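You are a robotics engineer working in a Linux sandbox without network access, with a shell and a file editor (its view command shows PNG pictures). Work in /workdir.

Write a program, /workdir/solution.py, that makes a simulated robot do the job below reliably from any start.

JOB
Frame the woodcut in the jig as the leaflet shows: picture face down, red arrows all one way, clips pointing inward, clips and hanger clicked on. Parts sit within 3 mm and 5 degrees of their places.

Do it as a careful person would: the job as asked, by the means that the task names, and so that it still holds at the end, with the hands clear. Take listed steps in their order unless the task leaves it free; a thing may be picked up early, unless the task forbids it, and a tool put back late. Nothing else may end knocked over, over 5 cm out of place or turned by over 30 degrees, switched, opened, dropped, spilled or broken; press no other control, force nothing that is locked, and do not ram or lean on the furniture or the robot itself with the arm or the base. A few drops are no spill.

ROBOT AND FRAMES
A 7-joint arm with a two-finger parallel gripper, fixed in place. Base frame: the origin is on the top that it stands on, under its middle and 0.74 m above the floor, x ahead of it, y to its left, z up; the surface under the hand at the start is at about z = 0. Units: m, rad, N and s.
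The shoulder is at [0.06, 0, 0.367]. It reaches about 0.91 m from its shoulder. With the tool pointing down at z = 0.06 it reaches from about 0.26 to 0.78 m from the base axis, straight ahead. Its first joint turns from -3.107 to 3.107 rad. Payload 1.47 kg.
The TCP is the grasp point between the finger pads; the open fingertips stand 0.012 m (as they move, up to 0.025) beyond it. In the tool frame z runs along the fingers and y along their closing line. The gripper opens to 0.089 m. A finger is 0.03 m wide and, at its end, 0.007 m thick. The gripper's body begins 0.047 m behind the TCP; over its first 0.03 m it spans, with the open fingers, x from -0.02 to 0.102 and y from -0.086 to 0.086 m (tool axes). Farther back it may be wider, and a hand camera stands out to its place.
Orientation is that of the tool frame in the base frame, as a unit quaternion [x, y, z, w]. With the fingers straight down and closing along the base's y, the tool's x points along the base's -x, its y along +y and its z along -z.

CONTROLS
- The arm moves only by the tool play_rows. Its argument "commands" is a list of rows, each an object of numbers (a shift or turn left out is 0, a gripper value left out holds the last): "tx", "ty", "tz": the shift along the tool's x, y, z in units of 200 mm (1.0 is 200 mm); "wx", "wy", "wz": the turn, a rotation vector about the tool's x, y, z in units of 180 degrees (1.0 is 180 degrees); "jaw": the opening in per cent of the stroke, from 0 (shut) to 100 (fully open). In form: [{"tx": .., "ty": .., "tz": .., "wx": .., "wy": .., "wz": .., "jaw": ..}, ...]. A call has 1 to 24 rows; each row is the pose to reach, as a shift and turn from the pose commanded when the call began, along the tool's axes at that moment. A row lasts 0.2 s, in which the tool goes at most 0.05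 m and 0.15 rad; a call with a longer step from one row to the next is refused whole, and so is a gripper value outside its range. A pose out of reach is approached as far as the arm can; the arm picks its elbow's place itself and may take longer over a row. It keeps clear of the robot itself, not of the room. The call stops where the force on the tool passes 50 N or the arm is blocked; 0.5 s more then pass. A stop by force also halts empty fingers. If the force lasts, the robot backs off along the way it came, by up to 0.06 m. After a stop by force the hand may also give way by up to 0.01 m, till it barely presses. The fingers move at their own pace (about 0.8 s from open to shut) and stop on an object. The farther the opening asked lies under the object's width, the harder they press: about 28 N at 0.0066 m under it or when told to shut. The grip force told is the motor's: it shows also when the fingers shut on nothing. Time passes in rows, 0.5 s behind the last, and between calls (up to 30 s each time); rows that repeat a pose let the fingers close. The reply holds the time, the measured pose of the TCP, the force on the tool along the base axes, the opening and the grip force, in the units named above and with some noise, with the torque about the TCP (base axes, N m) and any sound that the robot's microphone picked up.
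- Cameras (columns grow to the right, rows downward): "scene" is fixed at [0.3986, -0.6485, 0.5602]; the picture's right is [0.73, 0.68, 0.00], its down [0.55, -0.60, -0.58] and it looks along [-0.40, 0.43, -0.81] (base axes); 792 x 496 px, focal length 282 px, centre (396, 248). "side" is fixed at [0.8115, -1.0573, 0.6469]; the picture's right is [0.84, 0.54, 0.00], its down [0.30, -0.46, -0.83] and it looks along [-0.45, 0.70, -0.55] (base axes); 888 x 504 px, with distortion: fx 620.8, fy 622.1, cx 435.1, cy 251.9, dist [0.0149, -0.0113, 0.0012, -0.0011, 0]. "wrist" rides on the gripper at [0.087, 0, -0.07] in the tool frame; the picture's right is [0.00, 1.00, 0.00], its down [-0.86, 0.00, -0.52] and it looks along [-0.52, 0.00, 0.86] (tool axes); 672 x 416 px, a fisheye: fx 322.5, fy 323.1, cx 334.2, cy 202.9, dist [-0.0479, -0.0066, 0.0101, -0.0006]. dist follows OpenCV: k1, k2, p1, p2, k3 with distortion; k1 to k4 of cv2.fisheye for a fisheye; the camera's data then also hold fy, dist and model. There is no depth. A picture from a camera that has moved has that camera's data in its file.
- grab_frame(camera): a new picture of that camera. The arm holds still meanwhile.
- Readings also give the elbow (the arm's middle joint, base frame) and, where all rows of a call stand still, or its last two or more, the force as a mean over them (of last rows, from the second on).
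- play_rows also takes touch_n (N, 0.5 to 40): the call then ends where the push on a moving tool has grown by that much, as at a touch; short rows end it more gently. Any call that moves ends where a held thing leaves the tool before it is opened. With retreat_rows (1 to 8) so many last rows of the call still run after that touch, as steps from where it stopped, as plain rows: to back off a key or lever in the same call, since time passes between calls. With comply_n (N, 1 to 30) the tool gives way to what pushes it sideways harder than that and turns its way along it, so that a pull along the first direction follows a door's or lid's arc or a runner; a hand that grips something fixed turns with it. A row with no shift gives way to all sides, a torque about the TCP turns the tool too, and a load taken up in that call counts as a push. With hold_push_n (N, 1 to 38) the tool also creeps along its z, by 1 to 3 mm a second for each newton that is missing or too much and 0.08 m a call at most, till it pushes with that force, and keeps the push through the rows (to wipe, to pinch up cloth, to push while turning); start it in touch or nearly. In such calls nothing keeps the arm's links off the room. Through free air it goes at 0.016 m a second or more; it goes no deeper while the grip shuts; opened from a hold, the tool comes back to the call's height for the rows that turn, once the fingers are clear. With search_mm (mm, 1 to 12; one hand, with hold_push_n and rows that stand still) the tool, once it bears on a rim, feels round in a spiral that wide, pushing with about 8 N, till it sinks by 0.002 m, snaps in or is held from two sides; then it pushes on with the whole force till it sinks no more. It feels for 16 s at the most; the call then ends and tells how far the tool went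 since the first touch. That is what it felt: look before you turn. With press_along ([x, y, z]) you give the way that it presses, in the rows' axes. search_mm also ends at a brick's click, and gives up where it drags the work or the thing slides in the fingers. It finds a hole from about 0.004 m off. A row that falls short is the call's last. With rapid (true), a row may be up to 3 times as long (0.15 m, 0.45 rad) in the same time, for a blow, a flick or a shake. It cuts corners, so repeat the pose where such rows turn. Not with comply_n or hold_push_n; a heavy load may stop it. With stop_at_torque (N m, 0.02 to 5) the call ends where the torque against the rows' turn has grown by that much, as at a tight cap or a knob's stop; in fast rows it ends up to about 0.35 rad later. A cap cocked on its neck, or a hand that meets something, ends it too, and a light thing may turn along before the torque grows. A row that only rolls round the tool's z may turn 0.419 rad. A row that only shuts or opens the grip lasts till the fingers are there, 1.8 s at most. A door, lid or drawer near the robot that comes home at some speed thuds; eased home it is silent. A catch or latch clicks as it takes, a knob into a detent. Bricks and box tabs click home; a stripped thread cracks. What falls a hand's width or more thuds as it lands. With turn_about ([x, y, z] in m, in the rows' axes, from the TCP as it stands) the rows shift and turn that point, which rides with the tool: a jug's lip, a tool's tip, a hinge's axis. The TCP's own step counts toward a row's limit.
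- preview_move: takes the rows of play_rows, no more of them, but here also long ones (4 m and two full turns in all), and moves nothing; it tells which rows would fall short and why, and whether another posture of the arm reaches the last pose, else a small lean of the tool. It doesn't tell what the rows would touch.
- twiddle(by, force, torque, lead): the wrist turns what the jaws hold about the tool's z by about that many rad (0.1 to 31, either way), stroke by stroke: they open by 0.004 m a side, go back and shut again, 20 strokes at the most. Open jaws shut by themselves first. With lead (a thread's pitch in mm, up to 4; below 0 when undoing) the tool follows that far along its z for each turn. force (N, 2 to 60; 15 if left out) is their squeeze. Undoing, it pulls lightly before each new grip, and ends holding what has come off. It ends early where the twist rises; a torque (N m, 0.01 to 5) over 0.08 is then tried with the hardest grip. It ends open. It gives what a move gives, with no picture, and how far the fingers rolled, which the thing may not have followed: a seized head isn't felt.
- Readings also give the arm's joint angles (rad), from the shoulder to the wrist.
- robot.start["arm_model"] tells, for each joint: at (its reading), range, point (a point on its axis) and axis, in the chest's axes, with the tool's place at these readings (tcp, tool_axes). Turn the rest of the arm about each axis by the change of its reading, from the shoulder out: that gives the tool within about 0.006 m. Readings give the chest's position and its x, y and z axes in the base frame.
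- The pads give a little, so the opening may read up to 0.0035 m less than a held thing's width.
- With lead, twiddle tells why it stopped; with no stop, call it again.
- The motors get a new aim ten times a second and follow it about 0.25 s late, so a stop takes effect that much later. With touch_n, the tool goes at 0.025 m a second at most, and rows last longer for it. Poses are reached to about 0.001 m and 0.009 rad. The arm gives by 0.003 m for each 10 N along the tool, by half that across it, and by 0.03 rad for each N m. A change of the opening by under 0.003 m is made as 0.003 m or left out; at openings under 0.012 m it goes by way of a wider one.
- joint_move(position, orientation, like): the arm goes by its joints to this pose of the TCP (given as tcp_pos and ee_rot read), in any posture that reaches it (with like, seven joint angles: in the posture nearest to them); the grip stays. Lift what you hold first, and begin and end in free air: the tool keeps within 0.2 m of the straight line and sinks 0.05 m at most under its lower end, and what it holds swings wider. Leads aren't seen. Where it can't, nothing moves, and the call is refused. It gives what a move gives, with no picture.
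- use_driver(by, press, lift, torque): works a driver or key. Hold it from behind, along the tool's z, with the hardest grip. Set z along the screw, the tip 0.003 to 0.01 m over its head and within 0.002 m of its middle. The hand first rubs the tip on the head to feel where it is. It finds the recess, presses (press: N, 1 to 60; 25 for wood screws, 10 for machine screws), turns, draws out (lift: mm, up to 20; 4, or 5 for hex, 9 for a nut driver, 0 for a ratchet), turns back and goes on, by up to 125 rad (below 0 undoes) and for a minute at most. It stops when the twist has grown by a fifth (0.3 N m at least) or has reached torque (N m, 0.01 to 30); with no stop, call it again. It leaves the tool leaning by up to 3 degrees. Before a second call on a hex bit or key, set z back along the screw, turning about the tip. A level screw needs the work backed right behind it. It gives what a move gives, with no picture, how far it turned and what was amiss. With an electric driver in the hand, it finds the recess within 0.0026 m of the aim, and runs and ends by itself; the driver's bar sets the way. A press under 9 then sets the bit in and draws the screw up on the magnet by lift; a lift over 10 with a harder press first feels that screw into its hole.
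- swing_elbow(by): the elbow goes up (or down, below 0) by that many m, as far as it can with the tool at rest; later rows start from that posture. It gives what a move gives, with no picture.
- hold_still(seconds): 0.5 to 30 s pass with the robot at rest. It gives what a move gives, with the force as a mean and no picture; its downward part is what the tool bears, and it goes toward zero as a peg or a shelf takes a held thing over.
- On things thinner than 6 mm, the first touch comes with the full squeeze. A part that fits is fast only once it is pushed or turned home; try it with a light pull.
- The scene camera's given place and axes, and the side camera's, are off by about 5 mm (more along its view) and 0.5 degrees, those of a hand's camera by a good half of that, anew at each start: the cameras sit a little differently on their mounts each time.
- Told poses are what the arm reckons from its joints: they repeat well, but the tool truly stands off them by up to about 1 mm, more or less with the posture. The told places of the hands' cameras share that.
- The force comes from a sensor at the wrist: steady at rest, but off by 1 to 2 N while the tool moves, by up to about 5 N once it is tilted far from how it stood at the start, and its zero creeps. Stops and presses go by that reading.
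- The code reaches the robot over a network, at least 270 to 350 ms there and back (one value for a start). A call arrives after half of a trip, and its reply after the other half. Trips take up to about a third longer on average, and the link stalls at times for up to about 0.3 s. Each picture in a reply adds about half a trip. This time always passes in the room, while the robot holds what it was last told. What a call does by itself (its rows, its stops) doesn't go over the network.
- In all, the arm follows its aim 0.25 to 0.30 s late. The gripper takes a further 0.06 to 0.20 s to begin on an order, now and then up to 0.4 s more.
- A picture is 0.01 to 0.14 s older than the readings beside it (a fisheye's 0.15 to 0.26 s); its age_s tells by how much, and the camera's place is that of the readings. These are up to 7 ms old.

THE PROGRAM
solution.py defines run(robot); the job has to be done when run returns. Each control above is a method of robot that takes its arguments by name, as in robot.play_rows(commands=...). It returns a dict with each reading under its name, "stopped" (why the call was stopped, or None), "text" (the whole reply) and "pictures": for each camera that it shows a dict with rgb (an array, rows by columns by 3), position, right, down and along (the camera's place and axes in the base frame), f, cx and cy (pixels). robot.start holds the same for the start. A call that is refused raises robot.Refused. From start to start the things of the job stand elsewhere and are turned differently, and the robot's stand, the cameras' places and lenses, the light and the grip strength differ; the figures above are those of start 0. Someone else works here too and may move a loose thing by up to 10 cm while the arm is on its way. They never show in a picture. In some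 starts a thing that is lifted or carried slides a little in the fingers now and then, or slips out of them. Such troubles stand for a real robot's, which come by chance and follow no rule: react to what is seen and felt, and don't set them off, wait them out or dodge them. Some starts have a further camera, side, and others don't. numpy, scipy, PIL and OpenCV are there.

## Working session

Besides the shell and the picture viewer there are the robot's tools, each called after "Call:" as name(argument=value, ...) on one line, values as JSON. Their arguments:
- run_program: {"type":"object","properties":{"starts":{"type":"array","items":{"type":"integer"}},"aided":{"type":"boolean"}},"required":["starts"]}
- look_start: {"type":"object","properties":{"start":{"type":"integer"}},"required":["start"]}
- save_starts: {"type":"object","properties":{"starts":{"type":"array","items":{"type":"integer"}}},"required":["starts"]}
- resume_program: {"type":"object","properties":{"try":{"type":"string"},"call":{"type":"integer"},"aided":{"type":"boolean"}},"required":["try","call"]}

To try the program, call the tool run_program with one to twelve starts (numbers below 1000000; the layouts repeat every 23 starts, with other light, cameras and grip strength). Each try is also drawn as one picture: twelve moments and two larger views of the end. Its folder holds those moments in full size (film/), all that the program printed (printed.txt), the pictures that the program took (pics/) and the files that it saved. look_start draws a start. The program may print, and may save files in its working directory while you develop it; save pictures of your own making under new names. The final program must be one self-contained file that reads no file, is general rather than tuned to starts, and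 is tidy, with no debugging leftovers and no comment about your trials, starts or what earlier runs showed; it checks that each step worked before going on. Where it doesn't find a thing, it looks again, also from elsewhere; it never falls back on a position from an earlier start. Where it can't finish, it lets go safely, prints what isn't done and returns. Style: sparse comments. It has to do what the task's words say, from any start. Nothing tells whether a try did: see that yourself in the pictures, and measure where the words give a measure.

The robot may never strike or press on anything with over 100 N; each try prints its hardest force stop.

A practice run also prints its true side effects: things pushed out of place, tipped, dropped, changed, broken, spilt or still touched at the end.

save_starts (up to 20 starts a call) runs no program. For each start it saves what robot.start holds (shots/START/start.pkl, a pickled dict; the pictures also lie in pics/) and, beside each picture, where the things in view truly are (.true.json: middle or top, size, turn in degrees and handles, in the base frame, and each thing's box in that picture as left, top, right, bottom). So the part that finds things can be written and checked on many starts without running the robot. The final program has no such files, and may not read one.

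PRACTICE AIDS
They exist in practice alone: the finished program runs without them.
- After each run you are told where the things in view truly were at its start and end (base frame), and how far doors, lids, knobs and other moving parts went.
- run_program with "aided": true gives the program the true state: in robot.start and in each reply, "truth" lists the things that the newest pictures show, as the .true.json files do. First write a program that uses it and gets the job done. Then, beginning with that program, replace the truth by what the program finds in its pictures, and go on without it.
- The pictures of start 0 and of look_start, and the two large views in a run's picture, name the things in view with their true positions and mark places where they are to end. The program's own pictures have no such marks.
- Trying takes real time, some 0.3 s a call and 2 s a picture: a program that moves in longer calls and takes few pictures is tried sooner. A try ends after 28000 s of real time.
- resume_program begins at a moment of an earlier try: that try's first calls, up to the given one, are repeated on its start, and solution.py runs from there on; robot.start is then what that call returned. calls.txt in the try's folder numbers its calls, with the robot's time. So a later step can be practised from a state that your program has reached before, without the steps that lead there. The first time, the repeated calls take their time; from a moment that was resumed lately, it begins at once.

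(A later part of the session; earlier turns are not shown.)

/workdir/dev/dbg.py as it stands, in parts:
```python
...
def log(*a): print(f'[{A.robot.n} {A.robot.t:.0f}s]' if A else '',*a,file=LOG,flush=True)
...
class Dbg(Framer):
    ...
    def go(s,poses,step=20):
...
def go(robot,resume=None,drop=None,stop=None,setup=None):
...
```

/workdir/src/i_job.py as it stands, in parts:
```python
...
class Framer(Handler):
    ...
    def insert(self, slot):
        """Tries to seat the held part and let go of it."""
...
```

```bash
cd /workdir; cat src/d_arm.py src/f_room.py
```

```text
# The arm

STROKE = 88.7


class Chain:
    """The arm's kinematics, for many postures at once."""

    def __init__(self, start):
        model, chest, origin = start['arm_model'], np.array(start['chest axes']).T, start['chest position']
        self.at = np.array(model['at'])
        self.low, self.high = (np.array(model['range']) + [0.1, -0.1]).T
        self.low[3] = 0.72  # the elbow stays a little bent
        self.points = np.array(model['point']) @ chest.T + origin
        axes = np.array(model['axis']) @ chest.T
        self.axes = axes / norm(axes, axis=1, keepdims=True)
        self.cross = np.array([np.cross(np.eye(3), a) for a in self.axes])
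        self.tool = np.eye(4)
        self.tool[:3, :3] = Rotation.from_matrix(chest @ np.array(model['tool_axes']).T).as_matrix()
        self.tool[:3, 3] = chest @ model['tcp'] + origin

    def forward(self, q):
        """The tool's pose, and a point on each joint's axis with its direction."""
        d = (np.asarray(q) - self.at)[..., None, None]
        R = np.eye(3) + np.sin(d) * self.cross + (1 - np.cos(d)) * (self.cross @ self.cross)
        G = np.zeros(R.shape[:-2] + (4, 4))
        G[..., :3, :3], G[..., :3, 3], G[..., 3, 3] = R, self.points - (R @ self.points[..., None])[..., 0], 1
        for k in range(1, 7):
            G[..., k, :, :] = G[..., k - 1, :, :] @ G[..., k, :, :]
        points = (G[..., :3, :3] @ self.points[..., None])[..., 0] + G[..., :3, 3]
        return G[..., 6, :, :] @ self.tool, points, (G[..., :3, :3] @ self.axes[..., None])[..., 0]

    def solve(self, T, q, rounds=30):
        """Joint angles near q for the poses T, and by how much they miss."""
        q = np.array(q, float)
        for _ in range(rounds):
            E, points, axes = self.forward(q)
            turn = Rotation.from_matrix(T[..., :3, :3] @ E[..., :3, :3].swapaxes(-1, -2)).as_rotvec()
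            miss = np.concatenate([T[..., :3, 3] - E[..., :3, 3], 0.3 * turn], -1)
            if np.abs(miss).max() < 1e-5:
                break
            ease = np.where((q <= self.low) | (q >= self.high), 0.01, 1) * [1, 1, 0.15, 1, 1, 1, 1]
            J = np.concatenate([np.cross(axes, E[..., None, :3, 3] - points), 0.3 * axes], -1) * ease[..., None]
            step = ease * (J @ np.linalg.solve(J.swapaxes(-1, -2) @ J + 1e-5 * np.eye(6), miss[..., None]))[..., 0]
            q = np.clip(q + step / np.maximum(1, np.abs(step).max(-1, keepdims=True) / 0.4), self.low, self.high)
        return q, norm(miss, axis=-1)

    def track(self, q, poses):
        """The postures in which the arm goes on from q through the poses, or None if it can't."""
        way = [q]
        for T in poses:
            q, miss = self.solve(T[None], way[-1][None])
            if miss[0] > 1e-3 or abs(q[0, 2]) > 0.7:
                return None
            way.append(q[0])
        return np.array(way)

    def postures(self, T):
        """Postures with the elbow up that reach a pose."""
        wrist = apply(T, [0, 0, -0.247]) - self.points[0]
        seeds = [[np.arctan2(wrist[1], wrist[0]), 0.5, 0, 2, 0, 0.65, spin] for spin in (-2, 0, 2)]
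        q, miss = self.solve(np.tile(T, (3, 1, 1)), seeds)
        return q[miss < 3e-4]


class Arm:
    """Moves the hand and keeps track of the pose last commanded, which rows are counted from."""

    def __init__(self, robot):
        self.robot, self.state, self.heard = robot, robot.start, ''
        self.chain = Chain(robot.start)
        self.datum = np.zeros(3)  # added to the readings, so that the table lies at z = 0
        self.aim = self.tcp

    @property
    def tcp(self):
        T = pose(*self.datum + self.state['tcp_pos'])
        T[:3, :3] = Rotation.from_quat(self.state['ee_rot']).as_matrix()
        return T

    @property
    def opening(self):
        return self.state['opening'] / MM

    @property
    def joints(self):
        return np.array(self.state['joint angles'])

    @property
    def force(self):
        return np.array(self.state['contact_force'])

    def follow(self, poses, step=20, opening=None, **options):
        """Goes through the poses in steps of so many mm; returns why it stopped early, if it did."""
        path = [T for A, B in zip([self.aim, *poses], poses) for T in between(A, B, step * MM)]
        for first in range(0, len(path), 22):
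            part = path[first:first + 22]
            steps = [unscrew(inv(self.aim) @ T) / [0.2, 0.2, 0.2, np.pi, np.pi, np.pi] for T in part]
            rows = [dict(zip(('tx', 'ty', 'tz', 'wx', 'wy', 'wz'), step.tolist())) for step in steps]
            if opening is not None:
                rows[0]['jaw'] = float(np.clip(100 * opening / STROKE, 0, 100))
            self.state = self.robot.play_rows(commands=rows, **options)
            self.heard += str(self.state.get('heard') or '')
            if 'hold_push_n' in options or 'comply_n' in options:
                self.aim = self.tcp @ pose(*(-self.force @ self.tcp[:3, :3] * [0.15, 0.15, 0.3] * MM))
            elif 'left the tool' in (self.state['stopped'] or ''):
                self.aim = self.tcp
            elif self.state['stopped']:
                ends = [self.aim @ screw(-5 * unscrew(inv(self.aim) @ part[0])), self.aim] + part
                way = [T for A, B in zip(ends, ends[1:]) for T in between(A, B, 0.1 * MM, 0.002)]
                self.aim = min(way, key=lambda T: norm(unscrew(inv(T) @ self.tcp) * [1, 1, 1, 0.1, 0.1, 0.1]))
            else:
                self.aim = part[-1]
            if self.state['stopped']:
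                return self.state['stopped']
        return None

    def move(self, T, step=20, opening=None, **options):
        return self.follow([T], step, opening, **options)

    def jaws(self, opening):
        self.move(self.aim, opening=opening)

    def rest(self):
        self.state = self.robot.hold_still(seconds=0.5)

    def swing(self, T, q):
        position, quaternion = T[:3, 3] - self.datum, Rotation.from_matrix(T[:3, :3]).as_quat()
        self.state = self.robot.joint_move(position=position.tolist(), orientation=quaternion.tolist(), like=q.tolist())
        self.aim = self.tcp if self.state['stopped'] else T
        return self.state['stopped']


# Free space

def block(x0, x1, y0, y1, z0, z1):
    """A box given in mm, as the map that takes the cube of corners +-1 onto it."""
    half = np.abs([x1 - x0, y1 - y0, z1 - z0]) * MM / 2
    return shift((x0 + x1) / 2, (y0 + y1) / 2, (z0 + z1) / 2) @ np.diag([*half, 1])


def blocks_of(shape):
    return np.array([block(*np.r_[np.c_[o.min(0), o.max(0)].ravel(), z0, z1] / MM) for o, z0, z1 in shape.prisms])


def hand_blocks(opening):
    y, z = opening / 2, fingertip(opening)
    finger = [(-15, 15, y, y + 8, z - 14, z), (-15, 15, y, y + 13, z - 38, z - 14),
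              (-20, 20, y, y + 22, z - 58, z - 38), (-21, 21, 10, y + 44, -62, z - 58)]
    body = [(-24, 24, -55, 55, -100, -43), (-41, 41, -55, 55, -190, -100), (-58, -24, -28, 28, -118, -72),
            (20, 110, -28, 28, -105, -52)]
    return np.array([shift(yaw=a) @ block(*b) for b in finger for a in (0, 180)] + [block(*b) for b in body])


def bottom(boxes):
    """The height of the lowest point of some boxes, or of each row of them."""
    return (boxes[..., 2, 3] - np.abs(boxes[..., 2, :3]).sum(-1)).min(-1)


def gaps(A, B):
    """Lower bounds on the distances between pairs of boxes."""
    edges = np.concatenate([A[:, :3, :3], B[:, :3, :3]], 2)
    faces = (edges / norm(edges, axis=1, keepdims=True)).swapaxes(1, 2)
    axes = np.concatenate([faces, np.cross(faces[:, :3, None], faces[:, None, 3:]).reshape(-1, 9, 3)], 1)
    gap, size = np.abs(axes @ (A - B)[:, :3, 3:])[..., 0] - np.abs(axes @ edges).sum(2), norm(axes, axis=2)
    return np.where(size > 0.01, gap / np.maximum(size, 0.01), -1).max(1)


def distances(moving, fixed, far):
    """For each row of moving boxes, the distance to the nearest fixed one in mm, up to far."""
    extents = np.abs(moving[..., None, :3, :3]).sum(-1) + np.abs(fixed[:, :3, :3]).sum(-1)
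    i, j, k = np.nonzero((np.abs(moving[..., None, :3, 3] - fixed[:, :3, 3]) - extents).max(-1) < far * MM)
    least = np.full(len(moving), float(far))
    np.minimum.at(least, i, gaps(moving[i, j], fixed[k]) / MM)
    return least


CUBE = grid([-1, 1], [-1, 1], [-1, 1])
TABLE = block(-2000, 2000, -2000, 2000, -200, 0)
STAND = [block(-144, 144, -133, 222, 76, 106), block(-110, -50, 140, 200, 0, 900)]
COLUMN = block(-10, 130, -70, 70, 100, 450)
SLATS = {kind: np.array([block(35 * k, 44.5 * k, -half, half, -RACK, 0) for k in (1, -1)])
         for kind, half in (('mount', 127), ('backing', 37))}
LEAFLET = shift(0, 190, -9) @ roll(60) @ block(-214, 214, -5, 312, -160, 3)


class Thing:
    def __init__(self, kind, T):
        self.kind, self.T, self.shape = kind, T, SHAPES[kind]
        self.step, self.clicked = None, False
        self.face_up, self.way_known, self.fresh = False, False, False

    @property
    def fitted(self):
        return self.step is not None

    @property
    def racked(self):
        return self.T[2, 3] > RACK * MM / 2

    @property
    def tilt(self):
        return np.arccos(np.clip(self.T[2, 2], -1, 1)) / DEG

    @property
    def middle(self):
        return apply(self.T, self.shape.middle)

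    @property
    def blocks(self):
        return self.T @ blocks_of(self.shape)


class Mover(Arm):
    """Takes the hand, and what it holds, round everything that is known to stand on the table."""

    def __init__(self, robot):
        super().__init__(robot)
        self.furniture, self.slats, self.things, self.held, self.hold = [], [], [], None, None

    def follow(self, poses, step=20, opening=None, **options):
        stopped = super().follow(poses, step, opening, **options)
        self.check_held()
        return stopped

    def check_held(self):
        if self.held is not None and (self.opening < 2 or 'left the tool' in (self.state['stopped'] or '')):
            raise Slipped('the part has slipped out')

    def go(self, poses, step=20):
        if self.follow(list(poses), step):
            raise Trouble('the arm was stopped on its way')

    def obstacles(self, but=None):
        parts = [b for thing in self.things if thing not in (self.held, but) for b in thing.blocks]
        return np.array([TABLE, *STAND, *self.furniture, *self.slats, *parts])

    def load(self, opening, hold):
        return hand_blocks(opening) if hold is None else np.r_[hand_blocks(opening), hold @ blocks_of(self.held.shape)]

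    def hand_room(self, poses, opening, hold=None, but=None):
        """The hand's distance from everything, in mm; with hold, that of the held thing too."""
        return distances(np.array(poses)[:, None] @ self.load(opening, hold), np.r_[self.obstacles(but), [COLUMN]], 30)

    def arm_room(self, q):
        """The same for the forearm and wrist, taken as a row of balls."""
        joints = self.chain.forward(q)[1]
        elbow, wrist, flange = joints[:, 3], joints[:, 5], joints[:, 6]
        balls = np.tile(block(-1, 1, -1, 1, -1, 1), (len(q), 8, 1, 1))
        balls[..., :3, 3] = np.stack([*np.linspace(elbow, wrist, 6), (wrist + flange) / 2, flange], 1)
        return distances(balls, self.obstacles(), 100) - 66

    def posture(self, poses):
        """The best posture at the first pose from which the arm can go on through the others."""
        def strain(q):
            near_limits = np.clip(0.4 - np.minimum(q - self.chain.low, self.chain.high - q), 0, None)[[0, 4, 5, 6]]
            return abs(q[2]) + 0.2 * abs(q[4]) + 2 * near_limits.sum() + 0.03 * norm(q - self.joints)

        for q in sorted(self.chain.postures(poses[0]), key=strain):
            way = self.chain.track(q, poses)
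            if way is not None and self.arm_room(way).min() > 5:
                return q, strain(q)
        return None, np.inf

    def raised(self, q, height):
        T = self.chain.forward(q)[0]
        T[2, 3] = max(T[2, 3], height * MM)
        return self.chain.solve(T[None], q[None], 12)[0][0]

    def is_free(self, a, b):
        """Whether the way between two postures keeps a margin, which may be less near its ends."""
        q = np.linspace(a, b, 4 + int(np.abs(b - a) @ [40, 40, 20, 30, 15, 15, 8]))
        poses = self.chain.forward(q)[0]
        room = np.minimum(self.hand_room(poses, self.opening, self.hold), self.arm_room(q))
        away = norm(poses[:, None, :3, 3] - poses[[0, -1], :3, 3], axis=2) / MM
        needed = np.minimum(22, (room[[0, -1]] - 1 + 0.3 * np.maximum(away - 100, 0)).min(1))
        lowest = bottom(poses[:, None] @ self.load(self.opening, self.hold)) / MM
        return np.all(room >= needed) and lowest.min() > min(45, lowest[0] - 1, lowest[-1] - 1)

    def travel(self, T, q=None):
        """Goes through free air to a pose, rising as far as it takes."""
        q = self.posture([T])[0] if q is None else q
        if q is None:
            raise Trouble('a pose is out of reach')
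        for height in (0, 110, 160, 220, 290, 360, 440):
            stops = [self.joints, self.raised(self.joints, height), self.raised(q, height), q]
            legs = [(a, b) for a, b in zip(stops, stops[1:]) if np.abs(a - b).max() > 0.003]
            if all(self.is_free(a, b) for a, b in legs):
                break
        else:
            raise Trouble('there is no free way')
        while legs:
            a, b = legs.pop(0)
            A, middle, B = self.chain.forward([a, (a + b) / 2, b])[0]
            bulge = (middle - (A + B) / 2)[:3, 3]
            if norm(bulge) > 0.09 or middle[2, 3] < min(A[2, 3], B[2, 3]) - 0.02:
                legs[:0] = [(a, (a + b) / 2), ((a + b) / 2, b)]
                continue
            try:
                stopped = self.swing(B if legs else T, b)
            except self.robot.Refused:
                stopped = self.follow([*self.chain.forward(np.linspace(a, b, 20))[0][1:-1], B if legs else T])
            self.check_held()
            if stopped:
                raise Trouble('the arm was stopped on its way')

    def relief(self, cell):
        """A plan of how high things stand, with the base's axis in its middle."""
        n, loose = int(1 / cell), [thing for thing in self.things if thing is not self.held and not thing.fitted]
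        solids = [apply(B, CUBE) for B in [*STAND, *self.furniture, *self.slats, *(B for thing in loose for B in thing.blocks)]]
        tops = [(cv2.convexHull(np.float32(points[:, :2]))[:, 0], points[:, 2].max()) for points in solids]
        tops += [(apply(thing.T, np.c_[o, 0 * o[:, 0]])[:, :2], thing.T[2, 3] + z)
                 for thing in self.things if thing.fitted for o, _, z in thing.shape.prisms]
        plan = np.zeros((2 * n + 1, 2 * n + 1), np.float32)
        for outline, z in sorted(tops, key=lambda top: top[1]):
            cv2.fillPoly(plan, [np.int32(np.round(outline[:, ::-1] / cell) + n)], z)
        return plan

    def route(self, start, end, radius):
        """A short way across the table that keeps off the things on it and within easy reach."""
        cell = 10 * MM
        plan = self.relief(cell)
        n = len(plan)
        points = (grid(np.arange(n), np.arange(n)) - n // 2) * cell
        from_things, from_walls = (ndimage.distance_transform_edt(plan < z).ravel() * cell for z in (0.001, 0.07))
        reach = norm(points - self.chain.points[0, :2], axis=1)
        cost = (1 + 8 * ramp(from_things, radius + 0.025, radius) + 12 * (from_things == 0)
                + 30 * ramp(from_walls, 0.13, 0) ** 2 + 30 * ramp(np.abs(reach - 0.47), 0.2, 0.3))
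        steps = [(i * n + j, np.hypot(i, j)) for i in range(3) for j in range(-2, 3) if np.gcd(i, j) == 1 and i * n + j > 0]
        graph = sparse.diags([length * (cost[k:] + cost[:-k]) for k, length in steps], [k for k, _ in steps]).tocsr()
        first, last = (norm(points - p, axis=1).argmin() for p in (start, end))
        before, nodes = dijkstra(graph, False, last, True)[1], [first]
        while nodes[-1] != last:
            nodes.append(before[nodes[-1]])
        corners = np.array([start, *points[nodes[1:-1]], end])
        along = np.r_[0, np.cumsum(norm(np.diff(corners, axis=0), axis=1))]
        even = np.linspace(0, along[-1], max(12, int(along[-1] / (9 * MM))))
        return np.c_[np.interp(even, along, corners[:, 0]), np.interp(even, along, corners[:, 1])]

    def carry(self, way):
        """Takes the held part to the start of a way: slowly, low and, where it can, over bare table."""
        middle = self.hold @ pose(*self.held.shape.middle)
        A, B = self.aim @ middle, way[0] @ middle
        route = self.route(A[:2, 3], B[:2, 3], min(self.held.shape.radius, 35 * MM))
        ends = self.hand_room([self.aim, way[0]], self.opening, self.hold)
        needed = np.minimum(10, (ends - 0.5 + 200 * norm(route[:, None] - route[[0, -1]], axis=2)).min(1))
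        levels = np.arange(0, 200, 4) * MM
        spin = wrap(heading(way[0]) - heading(self.aim))
        for spin in (spin, spin - 2 * np.pi * np.sign(spin)):
            lean = unscrew(pose(yaw=-spin) @ B @ inv(A))[3:]
            poses = np.array([pose(*p, 0, u * spin) @ screw([0, 0, 0, *u * lean]) @ pose(*-A[:3, 3]) @ self.aim
                              for p, u in zip(route, ramp(np.linspace(0, 1, len(route)), 0.15, 0.8))])
            free = np.array([self.hand_room(pose(z=z) @ poses, self.opening, self.hold) >= needed for z in levels])
            poses[:, 2, 3] += ndimage.maximum_filter1d(levels[free.argmax(0)], 5)
            path = [*poses[:-1:2], poses[-1], way[0]]
            dense = [T for U, V in zip([self.aim, *path], path) for T in between(U, V, 8 * MM)]
            postures = self.chain.track(self.joints, dense[::2] + way)
            if (postures is not None and self.arm_room(postures).min() > 5
                    and self.hand_room(dense, self.opening, self.hold).min() > min(4, ends.min() - 1)):
                return self.go(path)
        self.travel(way[0], self.posture(way)[0])
```

```bash
cd /workdir; cat src/g_looking.py
```

```text
# Looking



def tips(opening, tilt=0):
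    """The hand's pose relative to the lowest point between its fingertips."""
    return hand(tilt) @ shift(-15 * np.sign(tilt), 0, -fingertip(opening))


class Looker(Mover):
    """Adds the hand's camera, which it calibrates on the jig."""

    def __init__(self, robot):
        super().__init__(robot)
        self.mount = inv(self.tcp) @ told_pose(robot.start['pictures']['wrist'])
        self.offset, self.trim, self.jig, self.rack = np.eye(4), np.eye(4), None, None
        self.white, self.random = None, np.random.default_rng(0)

    def look(self):
        self.rest()
        picture = self.robot.grab_frame(camera='wrist')['pictures']['wrist']
        view = View(picture, self.offset @ told_pose(picture) @ self.trim)
        view.tcp, view.reading = view.T @ inv(self.mount), self.tcp
        view.mask_hand(view.tcp, self.opening)
        return view

    def views_of_room(self):
        yield View(self.robot.start['pictures']['scene'])
        yield self.look()
        self.move(lifted(self.aim, max(0, 370 - self.aim[2, 3] / MM)))
        for bearing in (0, -45, 45, -90, 90):
            self.travel(shift(yaw=bearing) @ shift(480, 0, 370, 45) @ hand())
            yield self.look()

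    def find_and_calibrate(self):
        for view in self.views_of_room():
            self.jig = find_jig(view)
            with suppress(Trouble):
                if self.jig is not None and self.calibrate():
                    return
        raise Trouble('the jig was not found')

    def note_jig(self, T):
        self.jig = T
        self.furniture = [T @ LEAFLET, *(T @ blocks_of(JIG))]

    def calibrate(self):
        """Fits the camera's place on the hand and the jig's pose to pictures from several sides."""
        def fit(reaches):
            spread = np.r_[[3 * MM] * 3, 0.006, 0.006, 0, 5 * MM, 5 * MM, 0, 0, 0, 0.02]
            x, match = fit_edges([(v, JIG, lambda x, v=v: inv(v.tcp @ screw(x[:6]) @ mount) @ jig @ screw(x[6:]), ())
                                  for v in views], spread, reaches)
            return screw(x[:6]) @ mount, jig @ screw(x[6:]), match

        jig, views = self.jig, []
        self.note_jig(jig)
        self.jaws(STROKE)
        for place in ((20, 0, 130, 0), (0, 20, 130, 90), (-20, 0, 130, 180), (0, 0, 70, 180)):
            self.travel(jig @ shift(*place) @ hand())
            views.append(self.look())
        opening = self.opening
        # The told places of the camera and of the tool differ by a constant in the base frame.
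        A = np.vstack([np.c_[v.reading[:3, :3], np.eye(3, 2)] for v in views])
        c = np.linalg.lstsq(A, np.concatenate([(v.T - v.reading)[:3, 3] for v in views]), rcond=None)[0]
        told, offset = pose(*c[:3]), pose(*-c[3:])
        told[:3, :3] = Rotation.from_matrix([v.reading[:3, :3].T @ v.T[:3, :3] for v in views]).mean().as_matrix()
        for view in views:
            view.tcp = offset @ view.T @ inv(told)
        ahead, behind = (locate(view, JIG, jig, 24, 4)[0] for view in views[:3:2])
        jig = ahead @ screw(unscrew(inv(ahead) @ behind) / 2)
        mount = pose(*(jig - ahead)[:3, 3] @ views[0].tcp[:3, :3]) @ told
        mount, jig, match = fit((10, 7, 5, 3, 2))
        if match < 0.5 or arrow_contrast(views[1], jig) < 0.2:
            return False
        self.move(jig @ shift(0, 0, 10, 180) @ tips(0), opening=0)
        self.jaws(0)
        if not self.move(lifted(self.aim, -18), 2, touch_n=3):
            return False
        jig[2, 3] = self.tcp[2, 3] - fingertip(0) * MM
        self.move(lifted(self.aim, 60))
        mount, jig, _ = fit((3, 2))
        # Only the fingers show how the camera is turned about the tool's axis.
        bare = [View({**self.robot.start['pictures']['wrist'], 'rgb': v.rgb}) for v in views]
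        x, _ = fit_edges([(v, FINGER, lambda x, k=k: inv(mount) @ pose(x[0], x[1] + k * x[2], x[3], x[4])
                           @ shift(0, k * opening / 2, fingertip(opening), 90 - 90 * k), ())
                          for v in bare for k in (1, -1)], [MM] * 4 + [0.01], (4, 3, 2, 1.5))
        mount, jig = pose(yaw=-x[4]) @ mount, jig @ pose(yaw=x[4])
        self.mount, jig, _ = fit((4, 3, 2, 1.5))
        self.datum[2] = 9 * MM - jig[2, 3]
        level = pose(*self.datum)
        self.aim, self.offset, self.trim = level @ self.aim, level @ offset, inv(told) @ self.mount
        self.note_jig(level @ jig)
        return True

    def on_table(self, points):
        x, y, _ = np.moveaxis(apply(inv(self.jig), points) / MM, -1, 0)
        return (np.abs(x) < 590) & (y > -395) & (y < np.where(np.abs(x) < 215, 190, 300))

    def try_travel(self, T, q):
        try:
            self.travel(T, q)
        except Trouble:
            return False
        return True

    def viewpoints(self, height, focus=None):
        """Takes the camera to one place after another, each time where it sees most that is new."""
        cells = grid(np.arange(-900, 900, 20), np.arange(-900, 900, 20), [0]) * MM
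        reach = norm(cells - self.chain.points[0] * [1, 1, 0], axis=1)
        cells = cells[self.on_table(cells) & (reach < 0.88) & (np.abs(cells[:, :2] - [0, 0.045]) > [0.11, 0.145]).any(1)]
        worth = np.exp(-norm(cells - (self.jig if focus is None else focus)[:3, 3], axis=1) / (0.25 if focus is None else 0.06))
        spots = [p for p in grid(np.arange(-720, 721, 80), np.arange(-720, 721, 80), np.arange(0, 360, 45))
                 if 280 < norm(p[:2] - [60, 0]) < 690 and self.on_table([*p[:2] * MM, 0])]
        poses = np.array([shift(x, y, height, yaw) @ hand() for x, y, yaw in spots])
        poses = poses[self.hand_room(poses, self.opening) > 25]
        rays = np.array([apply(inv(T @ self.mount), cells) for T in poses])
        x, y, z = np.moveaxis(rays, -1, 0)
        shown = (np.abs(x) < 0.8 * z) & (y > -0.58 * z) & (y < 0.03 * z)
        for z in (0.075, 0.105):
            eyes = (poses @ self.mount)[:, None, :3, 3]
            shown &= (np.abs((cells + (eyes - cells) * z / eyes[..., 2:])[..., :2] - [0, 0.045]) > [0.16, 0.195]).any(2)
        unseen = np.ones(len(cells), bool)
        while (shown & unseen).sum(1).max() > 5:
            best = np.argmax(shown @ (worth * unseen))
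            q, strain = self.posture([poses[best]])
            if strain < 1 and self.try_travel(poses[best], q):
                unseen &= ~shown[best]
                yield self.look()
            shown[best] = False

    def screened(self, view, jig=True):
        """Rules out the leaflet, the robot's stand and, if asked, the jig."""
        for B in [self.jig @ LEAFLET, STAND[0]] + [self.jig @ block(-125, 125, -80, 80, -9, 0)] * jig:
            points = apply(B, grid(*[np.linspace(-1, 1, 9)] * 3))
            points = points[apply(inv(view.T), points)[:, 2] > 0.02]
            if len(points):
                cv2.fillConvexPoly(view.valid, view.outline(points), 0)
        return view

    def missing(self):
        kinds = ('mount', 'backing', 'card', 'pane', 'long rail', 'short rail', 'clip', 'key', 'hanger')
        return [kind for kind in kinds if sum(thing.kind == kind for thing in self.things) < sum(k == kind for k, _ in STEPS)]

    def note_things(self, views, detected):
        """Adds the parts detected in the pictures, the surest first, each where no other part lies."""
        for kind, found in detected.items():
            if kind == 'pane' and self.rack is not None:
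                found += [locate(view, SHAPES[kind], self.rack @ shift(0, y), 6, 2)[::-1]
                          for view in views for y in (-90, 90) if apart(view.T, self.rack) < 0.4]
            for certainty, T in sorted(found, key=lambda item: -item[0]):
                thing, taken = Thing(kind, T), [b for other in self.things for b in other.blocks]
                column = np.array([T @ block(-4, 4, -4, 4, -30, 30), *thing.blocks[:3] @ np.diag([0.5, 0.5, 1, 1])])
                if certainty > 0.3 and kind in self.missing() and distances(column[None], np.array([COLUMN, *taken]), 1) > 0:
                    self.things.append(thing)
                    if kind in SLATS and thing.racked:
                        self.slats += list(T @ SLATS[kind])
                        self.rack = T if kind == 'mount' else self.rack

    def open_steps(self):
        return [step for step in range(len(STEPS)) if all(thing.step != step for thing in self.things)]

    def slot(self, step):
        return self.jig @ STEPS[step][1]

    def open_slots(self, kind):
        return [self.slot(step) for step in self.open_steps() if STEPS[step][0] == kind]

    def survey(self):
        views, detected = [], {kind: [] for kind in self.missing()}
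        for view in self.viewpoints(240):
            views.append(self.screened(view))
            for kind, found in detected.items():
                found += detect(view, kind, self.on_table)
            view.__dict__.pop('edges', None)
        self.white = np.median(np.vstack([tones(view.rgb[view.valid > 0][::50]) for view in views]), 0)[1:]
        self.note_things(views, detected)

    def known_shapes(self, T, radius):
        near = [(JIG, self.jig)] + [(thing.shape, thing.T) for thing in self.things]
        return [(shape, U) for shape, U in near if apart(T, U) < radius + shape.radius]

    def views_round(self, point, distance):
        """Pictures of a point from up to three sides."""
        poses = [pose(*point, yaw * DEG) @ hand(tilt) @ shift(-10 if distance > 80 else 5, 0, -distance)
                 for tilt in (0, -20, -45, -60) for yaw in range(0, 360, 30)]
        poses = [(T, *self.posture([T])) for T, room in zip(poses, self.hand_room(poses, self.opening)) if room > 15]
        poses, views = [(T, q) for T, q, strain in poses if strain < 1], []
        while poses and len(views) < 3:
            gains = [min([apart(T @ self.mount, view.T) for view in views], default=0) - 0.1 * T[2, 2] for T, _ in poses]
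            if self.try_travel(*poses.pop(np.argmax(gains))):
                views.append(self.screened(self.look(), jig=False))
        return views

    def seeds(self, kind, focus, views, level, span):
        """Where the pictures show something: poses of a middle, each with its doubt in mm and degrees."""
        centre = apply(focus, SHAPES[kind].middle)
        if not SHAPES[kind].small:
            return [(pose(*centre, heading(focus)), 16, 12)] * 3 + [
                (T, 6, 5) for view in views for _, T in suspects(view, kind, level(centre), lambda p: True)[:2]]
        steps = np.arange(-span, span + 1, 2) * MM
        points = grid(steps, steps, [0]) + centre
        points[:, 2] = level(points) + 7 * MM
        busy = sum(np.abs(view.sample(view.project(points), cv2.GaussianBlur(view.edges.max(0) ** 2, (0, 0), 9))) ** 0.5
                   for view in views) * (0.2 + hue_match(views, kind, points[:, None], self.white))
        peaks = np.flatnonzero(busy == ndimage.maximum_filter(busy.reshape(len(steps), -1), 9).ravel())
        return [(pose(*points[k]), 4, 1000) for k in sorted(peaks, key=lambda k: -busy[k])[:7]]

    def guesses(self, kind, seeds, level, lean):
        """Many poses of a part's middle round the seeds, each let down onto what is there."""
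        shape, random, n = SHAPES[kind], self.random, 90000
        places, spread, turn = (np.array(column)[random.integers(len(seeds), size=n)] for column in zip(*seeds))
        steps = random.normal(size=(n, 6)) * (np.outer(spread, [MM, MM, 0, 0, 0, 0]) + np.outer(turn, [0, 0, 0, 0, 0, DEG]))
        steps[::2, 5] += np.pi
        rests = np.array([np.eye(4), *TIPPED.get(kind, [])])[random.integers(1 + len(TIPPED.get(kind, [])), size=n)]
        leans = random.normal(size=(n, 6)) * [0, 0, 0, lean, lean if shape.small else lean / 3, 0] * random.random((n, 1))
        poses = all_moved(places, steps) @ all_moved(rests, leans)
        body = np.vstack([p[::1 + len(p) // 48] for p in (shape.points, shape.corners)]) - shape.middle
        for some in np.split(poses, 30):
            points = body @ some[:, :3, :3].swapaxes(1, 2) + some[:, None, :3, 3]
            some[:, 2, 3] += (level(points) - points[..., 2]).max(1)
        return poses

    def examine(self, kind, focus, close=False):
        """Looks round a pose for a part, which may have tipped over or lie on something.

        Returns how certain the best find is, and the find."""
        def level(points):
            cells = np.int32(np.clip(points[..., :2], -1, 1) / (2 * MM) + len(plan) / 2)
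            return plan[cells[..., 0], cells[..., 1]]

        shape, plan, best = SHAPES[kind], self.relief(2 * MM), (0, None)
        plan, centre = ndimage.minimum_filter(plan * (plan < 0.07), 3), apply(focus, shape.middle)
        views = self.views_round([*centre[:2], level(centre)], 150 if not shape.small else 70 if close else 100)
        if not views:
            return best
        for view in views:
            strike_out(view, self.known_shapes(focus, 0.25))
        seeds = self.seeds(kind, focus, views, level, 8 if close else 90)
        for spread, lean, credit in ((FLAT, 0, 1.35 if shape.small else 1.1), (FREE, 40 * DEG, 1)):
            poses = self.guesses(kind, seeds, level, lean)
            alike = np.concatenate([hue_match(views, kind, some[:, None, :3, 3], self.white) for some in np.split(poses, 3)])
            poses = hunt(views, shape, poses[np.argsort(-alike)[:max(2000, np.sum(alike > 0))]], spread, self.random)[:6]
            for T in poses + [T for T in self.open_slots(kind) if apart(T, focus) < 0.1]:
                others = self.known_shapes(T, shape.radius + 0.02)
                T, match = fit_pose(views, shape, T, spread, (3, 2, 2, 1.5), others)
                inside = apply(T, shape.middle + 0.7 * (shape.points - shape.middle))
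                match *= credit * hue_match(views, kind, inside[None], self.white)[0]
                if kind == 'hanger' and self.slats and distances((T @ blocks_of(shape))[None], np.array(self.slats), 40) < 40:
                    match *= 0.4  # the shadows of slats look much like it
                best = max(best, (match * sweep(views, shape, [T], np.zeros((1, 3)), others)[0][0], T), key=lambda fit: fit[0])
        certainty, T = best
        if T is None:
            return best
        thing = Thing(kind, T @ roll(180) @ shift(z=-2 * shape.middle[2] / MM) if kind in TWO_FACED and T[2, 2] < 0 else T)
        if thing.tilt < 3:
            height = thing.middle[2] - shape.middle[2]
            thing.T = pose(*thing.T[:2, 3], height * (height > 2 * MM), heading(thing.T))
        for view in views[::-1]:
            self.read_face(thing, view)
        thing.fresh = True
        return certainty, thing

    def read_face(self, thing, view):
        """Notes which face of the card is up, and turns a part's pose to agree with its arrow or teeth."""
        side = 1
        if thing.kind in ('card', 'backing'):
            share, side = red_print(view, thing.T)
            thing.face_up = thing.kind == 'card' and share > 0.1
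        elif thing.kind == 'hanger':
            side = -teeth_side(view, thing.T) * (thing.tilt < 40)
        thing.way_known |= bool(side)
        if side < 0 and not thing.face_up:
            thing.T = fit_pose([view], thing.shape, thing.T @ shift(yaw=180))[0]

    def finds(self, kind, foci):
        """Looks for a part: first round where it was of late, then ever farther off."""
        def worth_a_look(places):
            for T in places:
                if all(apart(T, U) > 0.04 for U in tried):
                    tried.append(T)
                    yield self.examine(kind, T)

        tried = []
        yield from worth_a_look(foci)
        for height in (200, 150):
            for view in self.viewpoints(height, foci[0] if foci else None):
                places = detect(self.screened(view), kind, self.on_table)
                places += [(score - 0.2, T) for score, T in suspects(view, kind, 0, self.on_table)]
                yield from worth_a_look(T for score, T in sorted(places, key=lambda place: -place[0])
                                        if score > 0.25 and not self.known_shapes(T, 0))
            yield from worth_a_look(self.jig @ shift(x) for x in (-70, 0, 70))

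    def search(self, kind, finds):
        """Takes the first sure find, or else the best one."""
        best = 0.05, None
        for find in finds:
            if find[0] > 0.05 and SHAPES[kind].small:
                find = self.examine(kind, find[1].T, close=True)
            best = max(best, find, key=lambda find: find[0])
            if best[0] > (0.12 if kind in HUES else 0.2):
                break
        if best[1] is None:
            raise Trouble(f'a {kind} was not found')
        self.things.append(best[1])
```

```bash
cd /workdir; cat > solution.py <<'E'
import sys; sys.path.insert(0,'/workdir/dev')
import dbg
def setup(A): A.aim=A.tcp
def run(robot): dbg.go(robot,resume='/workdir/runs/038_start114/ck97.pkl',setup=setup,stop=lambda s:s.k[0]>=2 or s.k[1]>8)
E
```

```text
(no output)
```

Call:
resume_program(try="031_start114", call=121)

```text
start 114: the program ran to its end; ended at 507 s after 102 calls; force stops 0; side effects: none; picture: runs/039_start114/film.png
truly, at the start (base frame, m): long frame rail middle [0.384, -0.429, 0.015], turned 104.0 degrees; long frame rail middle [0.528, -0.658, 0.015], turned 36.0 degrees; short frame rail middle [0.356, -0.21, 0.015], turned 59.0 degrees; short frame rail middle [0.55, -0.105, 0.015], turned -68.0 degrees; dovetail key middle [0.312, -0.083, 0.009], turned -114.0 degrees; dovetail key middle [0.37, -0.11, 0.009], turned 174.0 degrees; dovetail key middle [0.281, -0.193, 0.009], turned -88.0 degrees; dovetail key middle [0.366, -0.289, 0.009], turned -101.0 degrees; acrylic pane middle [0.307, -0.683, 0.014], turned 113.0 degrees; window mount middle [0.224, -0.718, 0.013], turned 113.0 degrees; woodcut card middle [0.141, -0.753, 0.013], turned 113.0 degrees; backing board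 middle [0.173, -0.137, 0.017], turned 114.0 degrees; frame clip middle [0.458, -0.556, 0.006], turned 159.0 degrees; frame clip middle [0.504, -0.229, 0.006], turned -56.0 degrees; frame clip middle [0.5, -0.329, 0.006], turned 162.0 degrees; frame clip middle [0.153, -0.283, 0.006], turned 15.0 degrees
truly, at the end (base frame, m): long frame rail middle [0.288, -0.431, 0.024], turned 90.0 degrees; long frame rail middle [0.212, -0.43, 0.024], turned -90.0 degrees; short frame rail middle [0.356, -0.21, 0.015], turned 59.0 degrees; short frame rail middle [0.55, -0.105, 0.015], turned -68.0 degrees; dovetail key middle [0.312, -0.083, 0.009], turned -114.0 degrees; dovetail key middle [0.37, -0.11, 0.009], turned 174.0 degrees; dovetail key middle [0.281, -0.193, 0.009], turned -88.0 degrees; dovetail key middle [0.366, -0.289, 0.009], turned -101.0 degrees; acrylic pane middle [0.307, -0.683, 0.014], turned 113.0 degrees; window mount middle [0.479, -0.44, 0.001], turned 150.0 degrees; woodcut card middle [0.141, -0.753, 0.013], turned 113.0 degrees; backing board middle [0.173, -0.137, 0.017], turned 114.0 degrees; frame clip middle [0.458, -0.556, 0.006], turned 159.0 degrees; frame clip middle [0.504, -0.229, 0.006], turned -56.0 degrees; frame clip middle [0.5, -0.329, 0.006], turned 162.0 degrees; frame clip middle [0.153, -0.283, 0.006], turned 15.0 degrees
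end (2, 1) 199 506.3 112 cpu 25 MB 238
```

```bash
cd /workdir; cut -c1-200 runs/039_start114/log.txt
```

```text
[97 0s] STEP 1 long rail 1
[104 302s]   sight long rail [0.0] moved [-0.0, 0.0, 0.0, 0.0]  
[104 302s]   TROUBLE the long rail is not seen as it was
[105 305s]  again 1 long rail 2
[121 330s]   EXAMINE long rail 0.26 [-315.2, -318.7, -9.0] tilt 0 off 92  
[127 348s]   sight mount [0.48, 0.23] moved [0.4, 0.9, 0.0, 0.1]  
[133 359s]   took mount tilt 45 w 58 58.0 fits True short -0.2 part tilt 0
[136 371s]   DRAG fish long rail [-76.2, 112.2]
[141 390s]   TROUBLE the part has slipped out
[143 394s]  again 1 long rail 3
[162 425s]   EXAMINE long rail 0.53 [-180.0, -198.6, -9.0] tilt 0 off 49  
[171 450s]   took long rail tilt 45 w 4.9 4.9 fits False short 0.5 part tilt 0
[176 461s]   set aside
[176 461s]  again 1 long rail 4
[180 467s]   sight long rail [0.47] moved [3.6, -0.3, 0.0, -0.3]  
[186 477s]   took long rail tilt 0 w 22 22.0 fits True short -0.4 part tilt 0
[191 491s]   hold long rail [0.5, -1.6, -0.2] o 22.0 
[193 496s]    height insert_rail -0.5
[199 506s]   inplace long rail True 0.48 [0.2, -0.5, -0.1] 
[199 506s]   inplace long rail True 0.48 [-0.2, -0.0, -0.1] 
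[199 506s] STEP 2 short rail 1
[199 506s] stopped for practice
```

View /workdir/runs/039_start114/film.png

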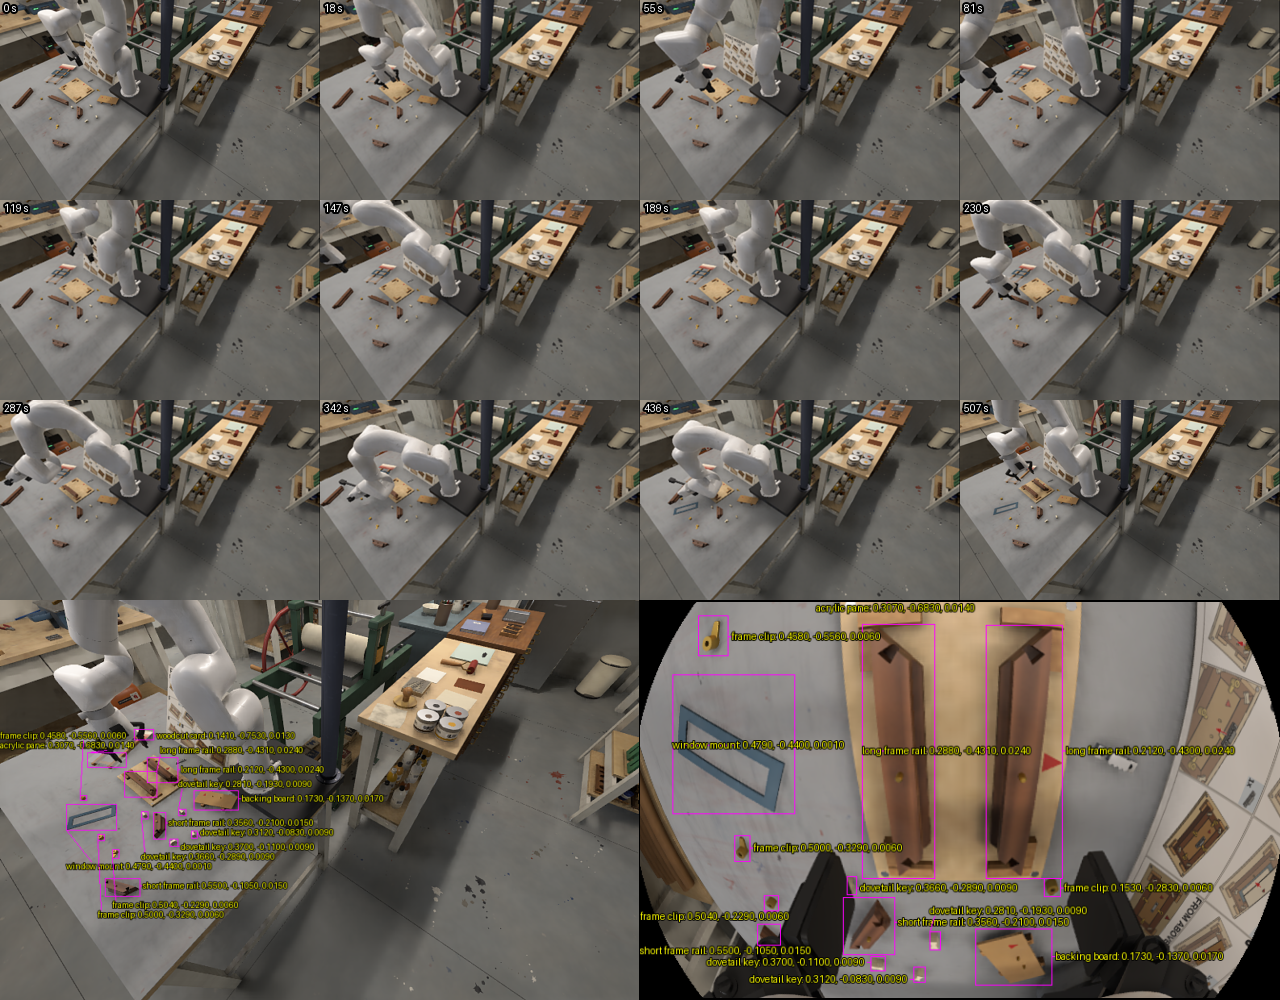

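```bash
cd /workdir; sed -n 155,170p runs/039_start114/calls.txt; cat > solution.py <<'E'
import sys; sys.path.insert(0,'/workdir/dev')
import dbg, numpy as np
def setup(A):
    A.aim=A.tcp
    f=A.check_held
    def ch():
        if A.held is not None and A.held.kind=='mount' and A.k[0]==1: dbg.log('   st',np.round(A.tcp[:3,3],3),round(A.opening,1),np.round(A.force,1),A.state['stopped'],np.round((A.tcp@A.hold)[:3,3],3))
        f()
    type(A).check_held=lambda s:ch()
def run(robot): dbg.go(robot,resume='/workdir/runs/038_start114/ck97.pkl',setup=setup)
E
```

```text
155 356.0 s play_rows
156 358.1 s play_rows
157 359.4 s play_rows
158 365.2 s play_rows
159 368.1 s play_rows
160 371.1 s play_rows
161 376.4 s play_rows
162 381.7 s play_rows
163 383.1 s play_rows
164 384.5 s play_rows
165 390.0 s play_rows
166 391.8 s play_rows
167 393.7 s play_rows
168 395.4 s play_rows
169 397.1 s joint_move
170 399.2 s joint_move
```

Call:
resume_program(try="031_start114", call=121)

```text
start 114: the program ran to its end; ended at 1576 s after 649 calls; force stops 0; side effects: none; picture: runs/040_start114/film.png
truly, at the start (base frame, m): long frame rail middle [0.384, -0.429, 0.015], turned 104.0 degrees; long frame rail middle [0.528, -0.658, 0.015], turned 36.0 degrees; short frame rail middle [0.356, -0.21, 0.015], turned 59.0 degrees; short frame rail middle [0.55, -0.105, 0.015], turned -68.0 degrees; dovetail key middle [0.312, -0.083, 0.009], turned -114.0 degrees; dovetail key middle [0.37, -0.11, 0.009], turned 174.0 degrees; dovetail key middle [0.281, -0.193, 0.009], turned -88.0 degrees; dovetail key middle [0.366, -0.289, 0.009], turned -101.0 degrees; acrylic pane middle [0.307, -0.683, 0.014], turned 113.0 degrees; window mount middle [0.224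, -0.718, 0.013], turned 113.0 degrees; woodcut card middle [0.141, -0.753, 0.013], turned 113.0 degrees; backing board middle [0.173, -0.137, 0.017], turned 114.0 degrees; frame clip middle [0.458, -0.556, 0.006], turned 159.0 degrees; frame clip middle [0.504, -0.229, 0.006], turned -56.0 degrees; frame clip middle [0.5, -0.329, 0.006], turned 162.0 degrees; frame clip middle [0.153, -0.283, 0.006], turned 15.0 degrees
truly, at the end (base frame, m): long frame rail middle [0.288, -0.431, 0.024], turned 90.0 degrees; long frame rail middle [0.212, -0.431, 0.024], turned -90.0 degrees; short frame rail middle [0.25, -0.513, 0.024], turned 0.0 degrees; short frame rail middle [0.25, -0.347, 0.024], turned 180.0 degrees; dovetail key middle [0.289, -0.514, 0.028], turned -134.0 degrees; dovetail key middle [0.289, -0.346, 0.028], turned -45.0 degrees; dovetail key middle [0.211, -0.347, 0.028], turned 45.0 degrees; dovetail key middle [0.211, -0.514, 0.028], turned 135.0 degrees; acrylic pane middle [0.249, -0.43, 0.02], turned -90.0 degrees; window mount middle [0.249, -0.431, 0.023], turned -90.0 degrees; woodcut card middle [0.25, -0.431, 0.025], turned -90.0 degrees; backing board middle [0.249, -0.431, 0.031], turned 90.0 degrees; frame clip middle [0.25, -0.509, 0.037], turned 0.0 degrees; frame clip middle [0.284, -0.431, 0.037], turned 90.0 degrees; frame clip middle [0.216, -0.431, 0.037], turned -91.0 degrees; frame clip middle [0.25, -0.351, 0.037], turned 180.0 degrees
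end (16, 1) 746 1574.8 615 cpu 73 MB 256
```

```bash
cd /workdir; grep -n "   st " runs/040_start114/log.txt | cut -c1-220; cd dev; python sm.py 040 500 | sed -E '/^[0-9]+ S[0-9]+ (clip|key): h[0-9.]+$/d'
```

```text
7:[133 359s]    st [ 0.2  -0.66  0.04] 58.0 [ 0.1 -0.2  0.1] None [ 0.23 -0.72  0.02]
9:[135 367s]    st [ 0.51 -0.66  0.09] 58.0 [-0.1 -0.2 -0.2] None [ 0.54 -0.71  0.06]
10:[136 370s]    st [ 0.51 -0.66  0.06] 58.0 [ 0.2 -0.1  0.8] None [ 0.54 -0.71  0.03]
12:[139 382s]    st [ 0.43 -0.55  0.06] 58.0 [ 0.1 -0.2  0.1] None [ 0.47 -0.6   0.03]
13:[140 384s]    st [ 0.43 -0.55  0.09] 58.0 [ 0.  -0.2 -0.1] None [ 0.47 -0.6   0.06]
14:[141 389s]    st [ 0.42 -0.41  0.04] 58.0 [ 0.3 -0.3  0.2] None [ 0.48 -0.44  0.02]
15:[142 391s]    st [ 0.42 -0.41  0.03] 58.0 [-0.2 -0.3  0.7] stopped in row 7: the force on the tool changed by as much as was asked; the commanded pose now lies on the row's line, as far along as the tool got [ 0.48 -0
16:[143 392s]    st [ 0.42 -0.41  0.03] 58.0 [0.3 0.1 0.4] None [ 0.48 -0.44  0.01]
== 040_start114
97 S1 long rail: T(long rail is not seen as it was) |105 e0.26@-316,-318,-8t5 DRAGf aside T(long rail could not be gripped where it lay) |146 e0.53@-179,-199,-9t0 aside |181
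311 S6 key: SLIP |324 e0.31 e*0.36@182,-152,-9t0 h12.2
431 S9 mount: wall 0.7 0.6 True
596 S14 clip: SLIP |609 e0.46 e*0.59@-9,-152,-9t0 h5.2
673 S16 hanger: PRINT square@704,1514s DONE []@746,1575s
```

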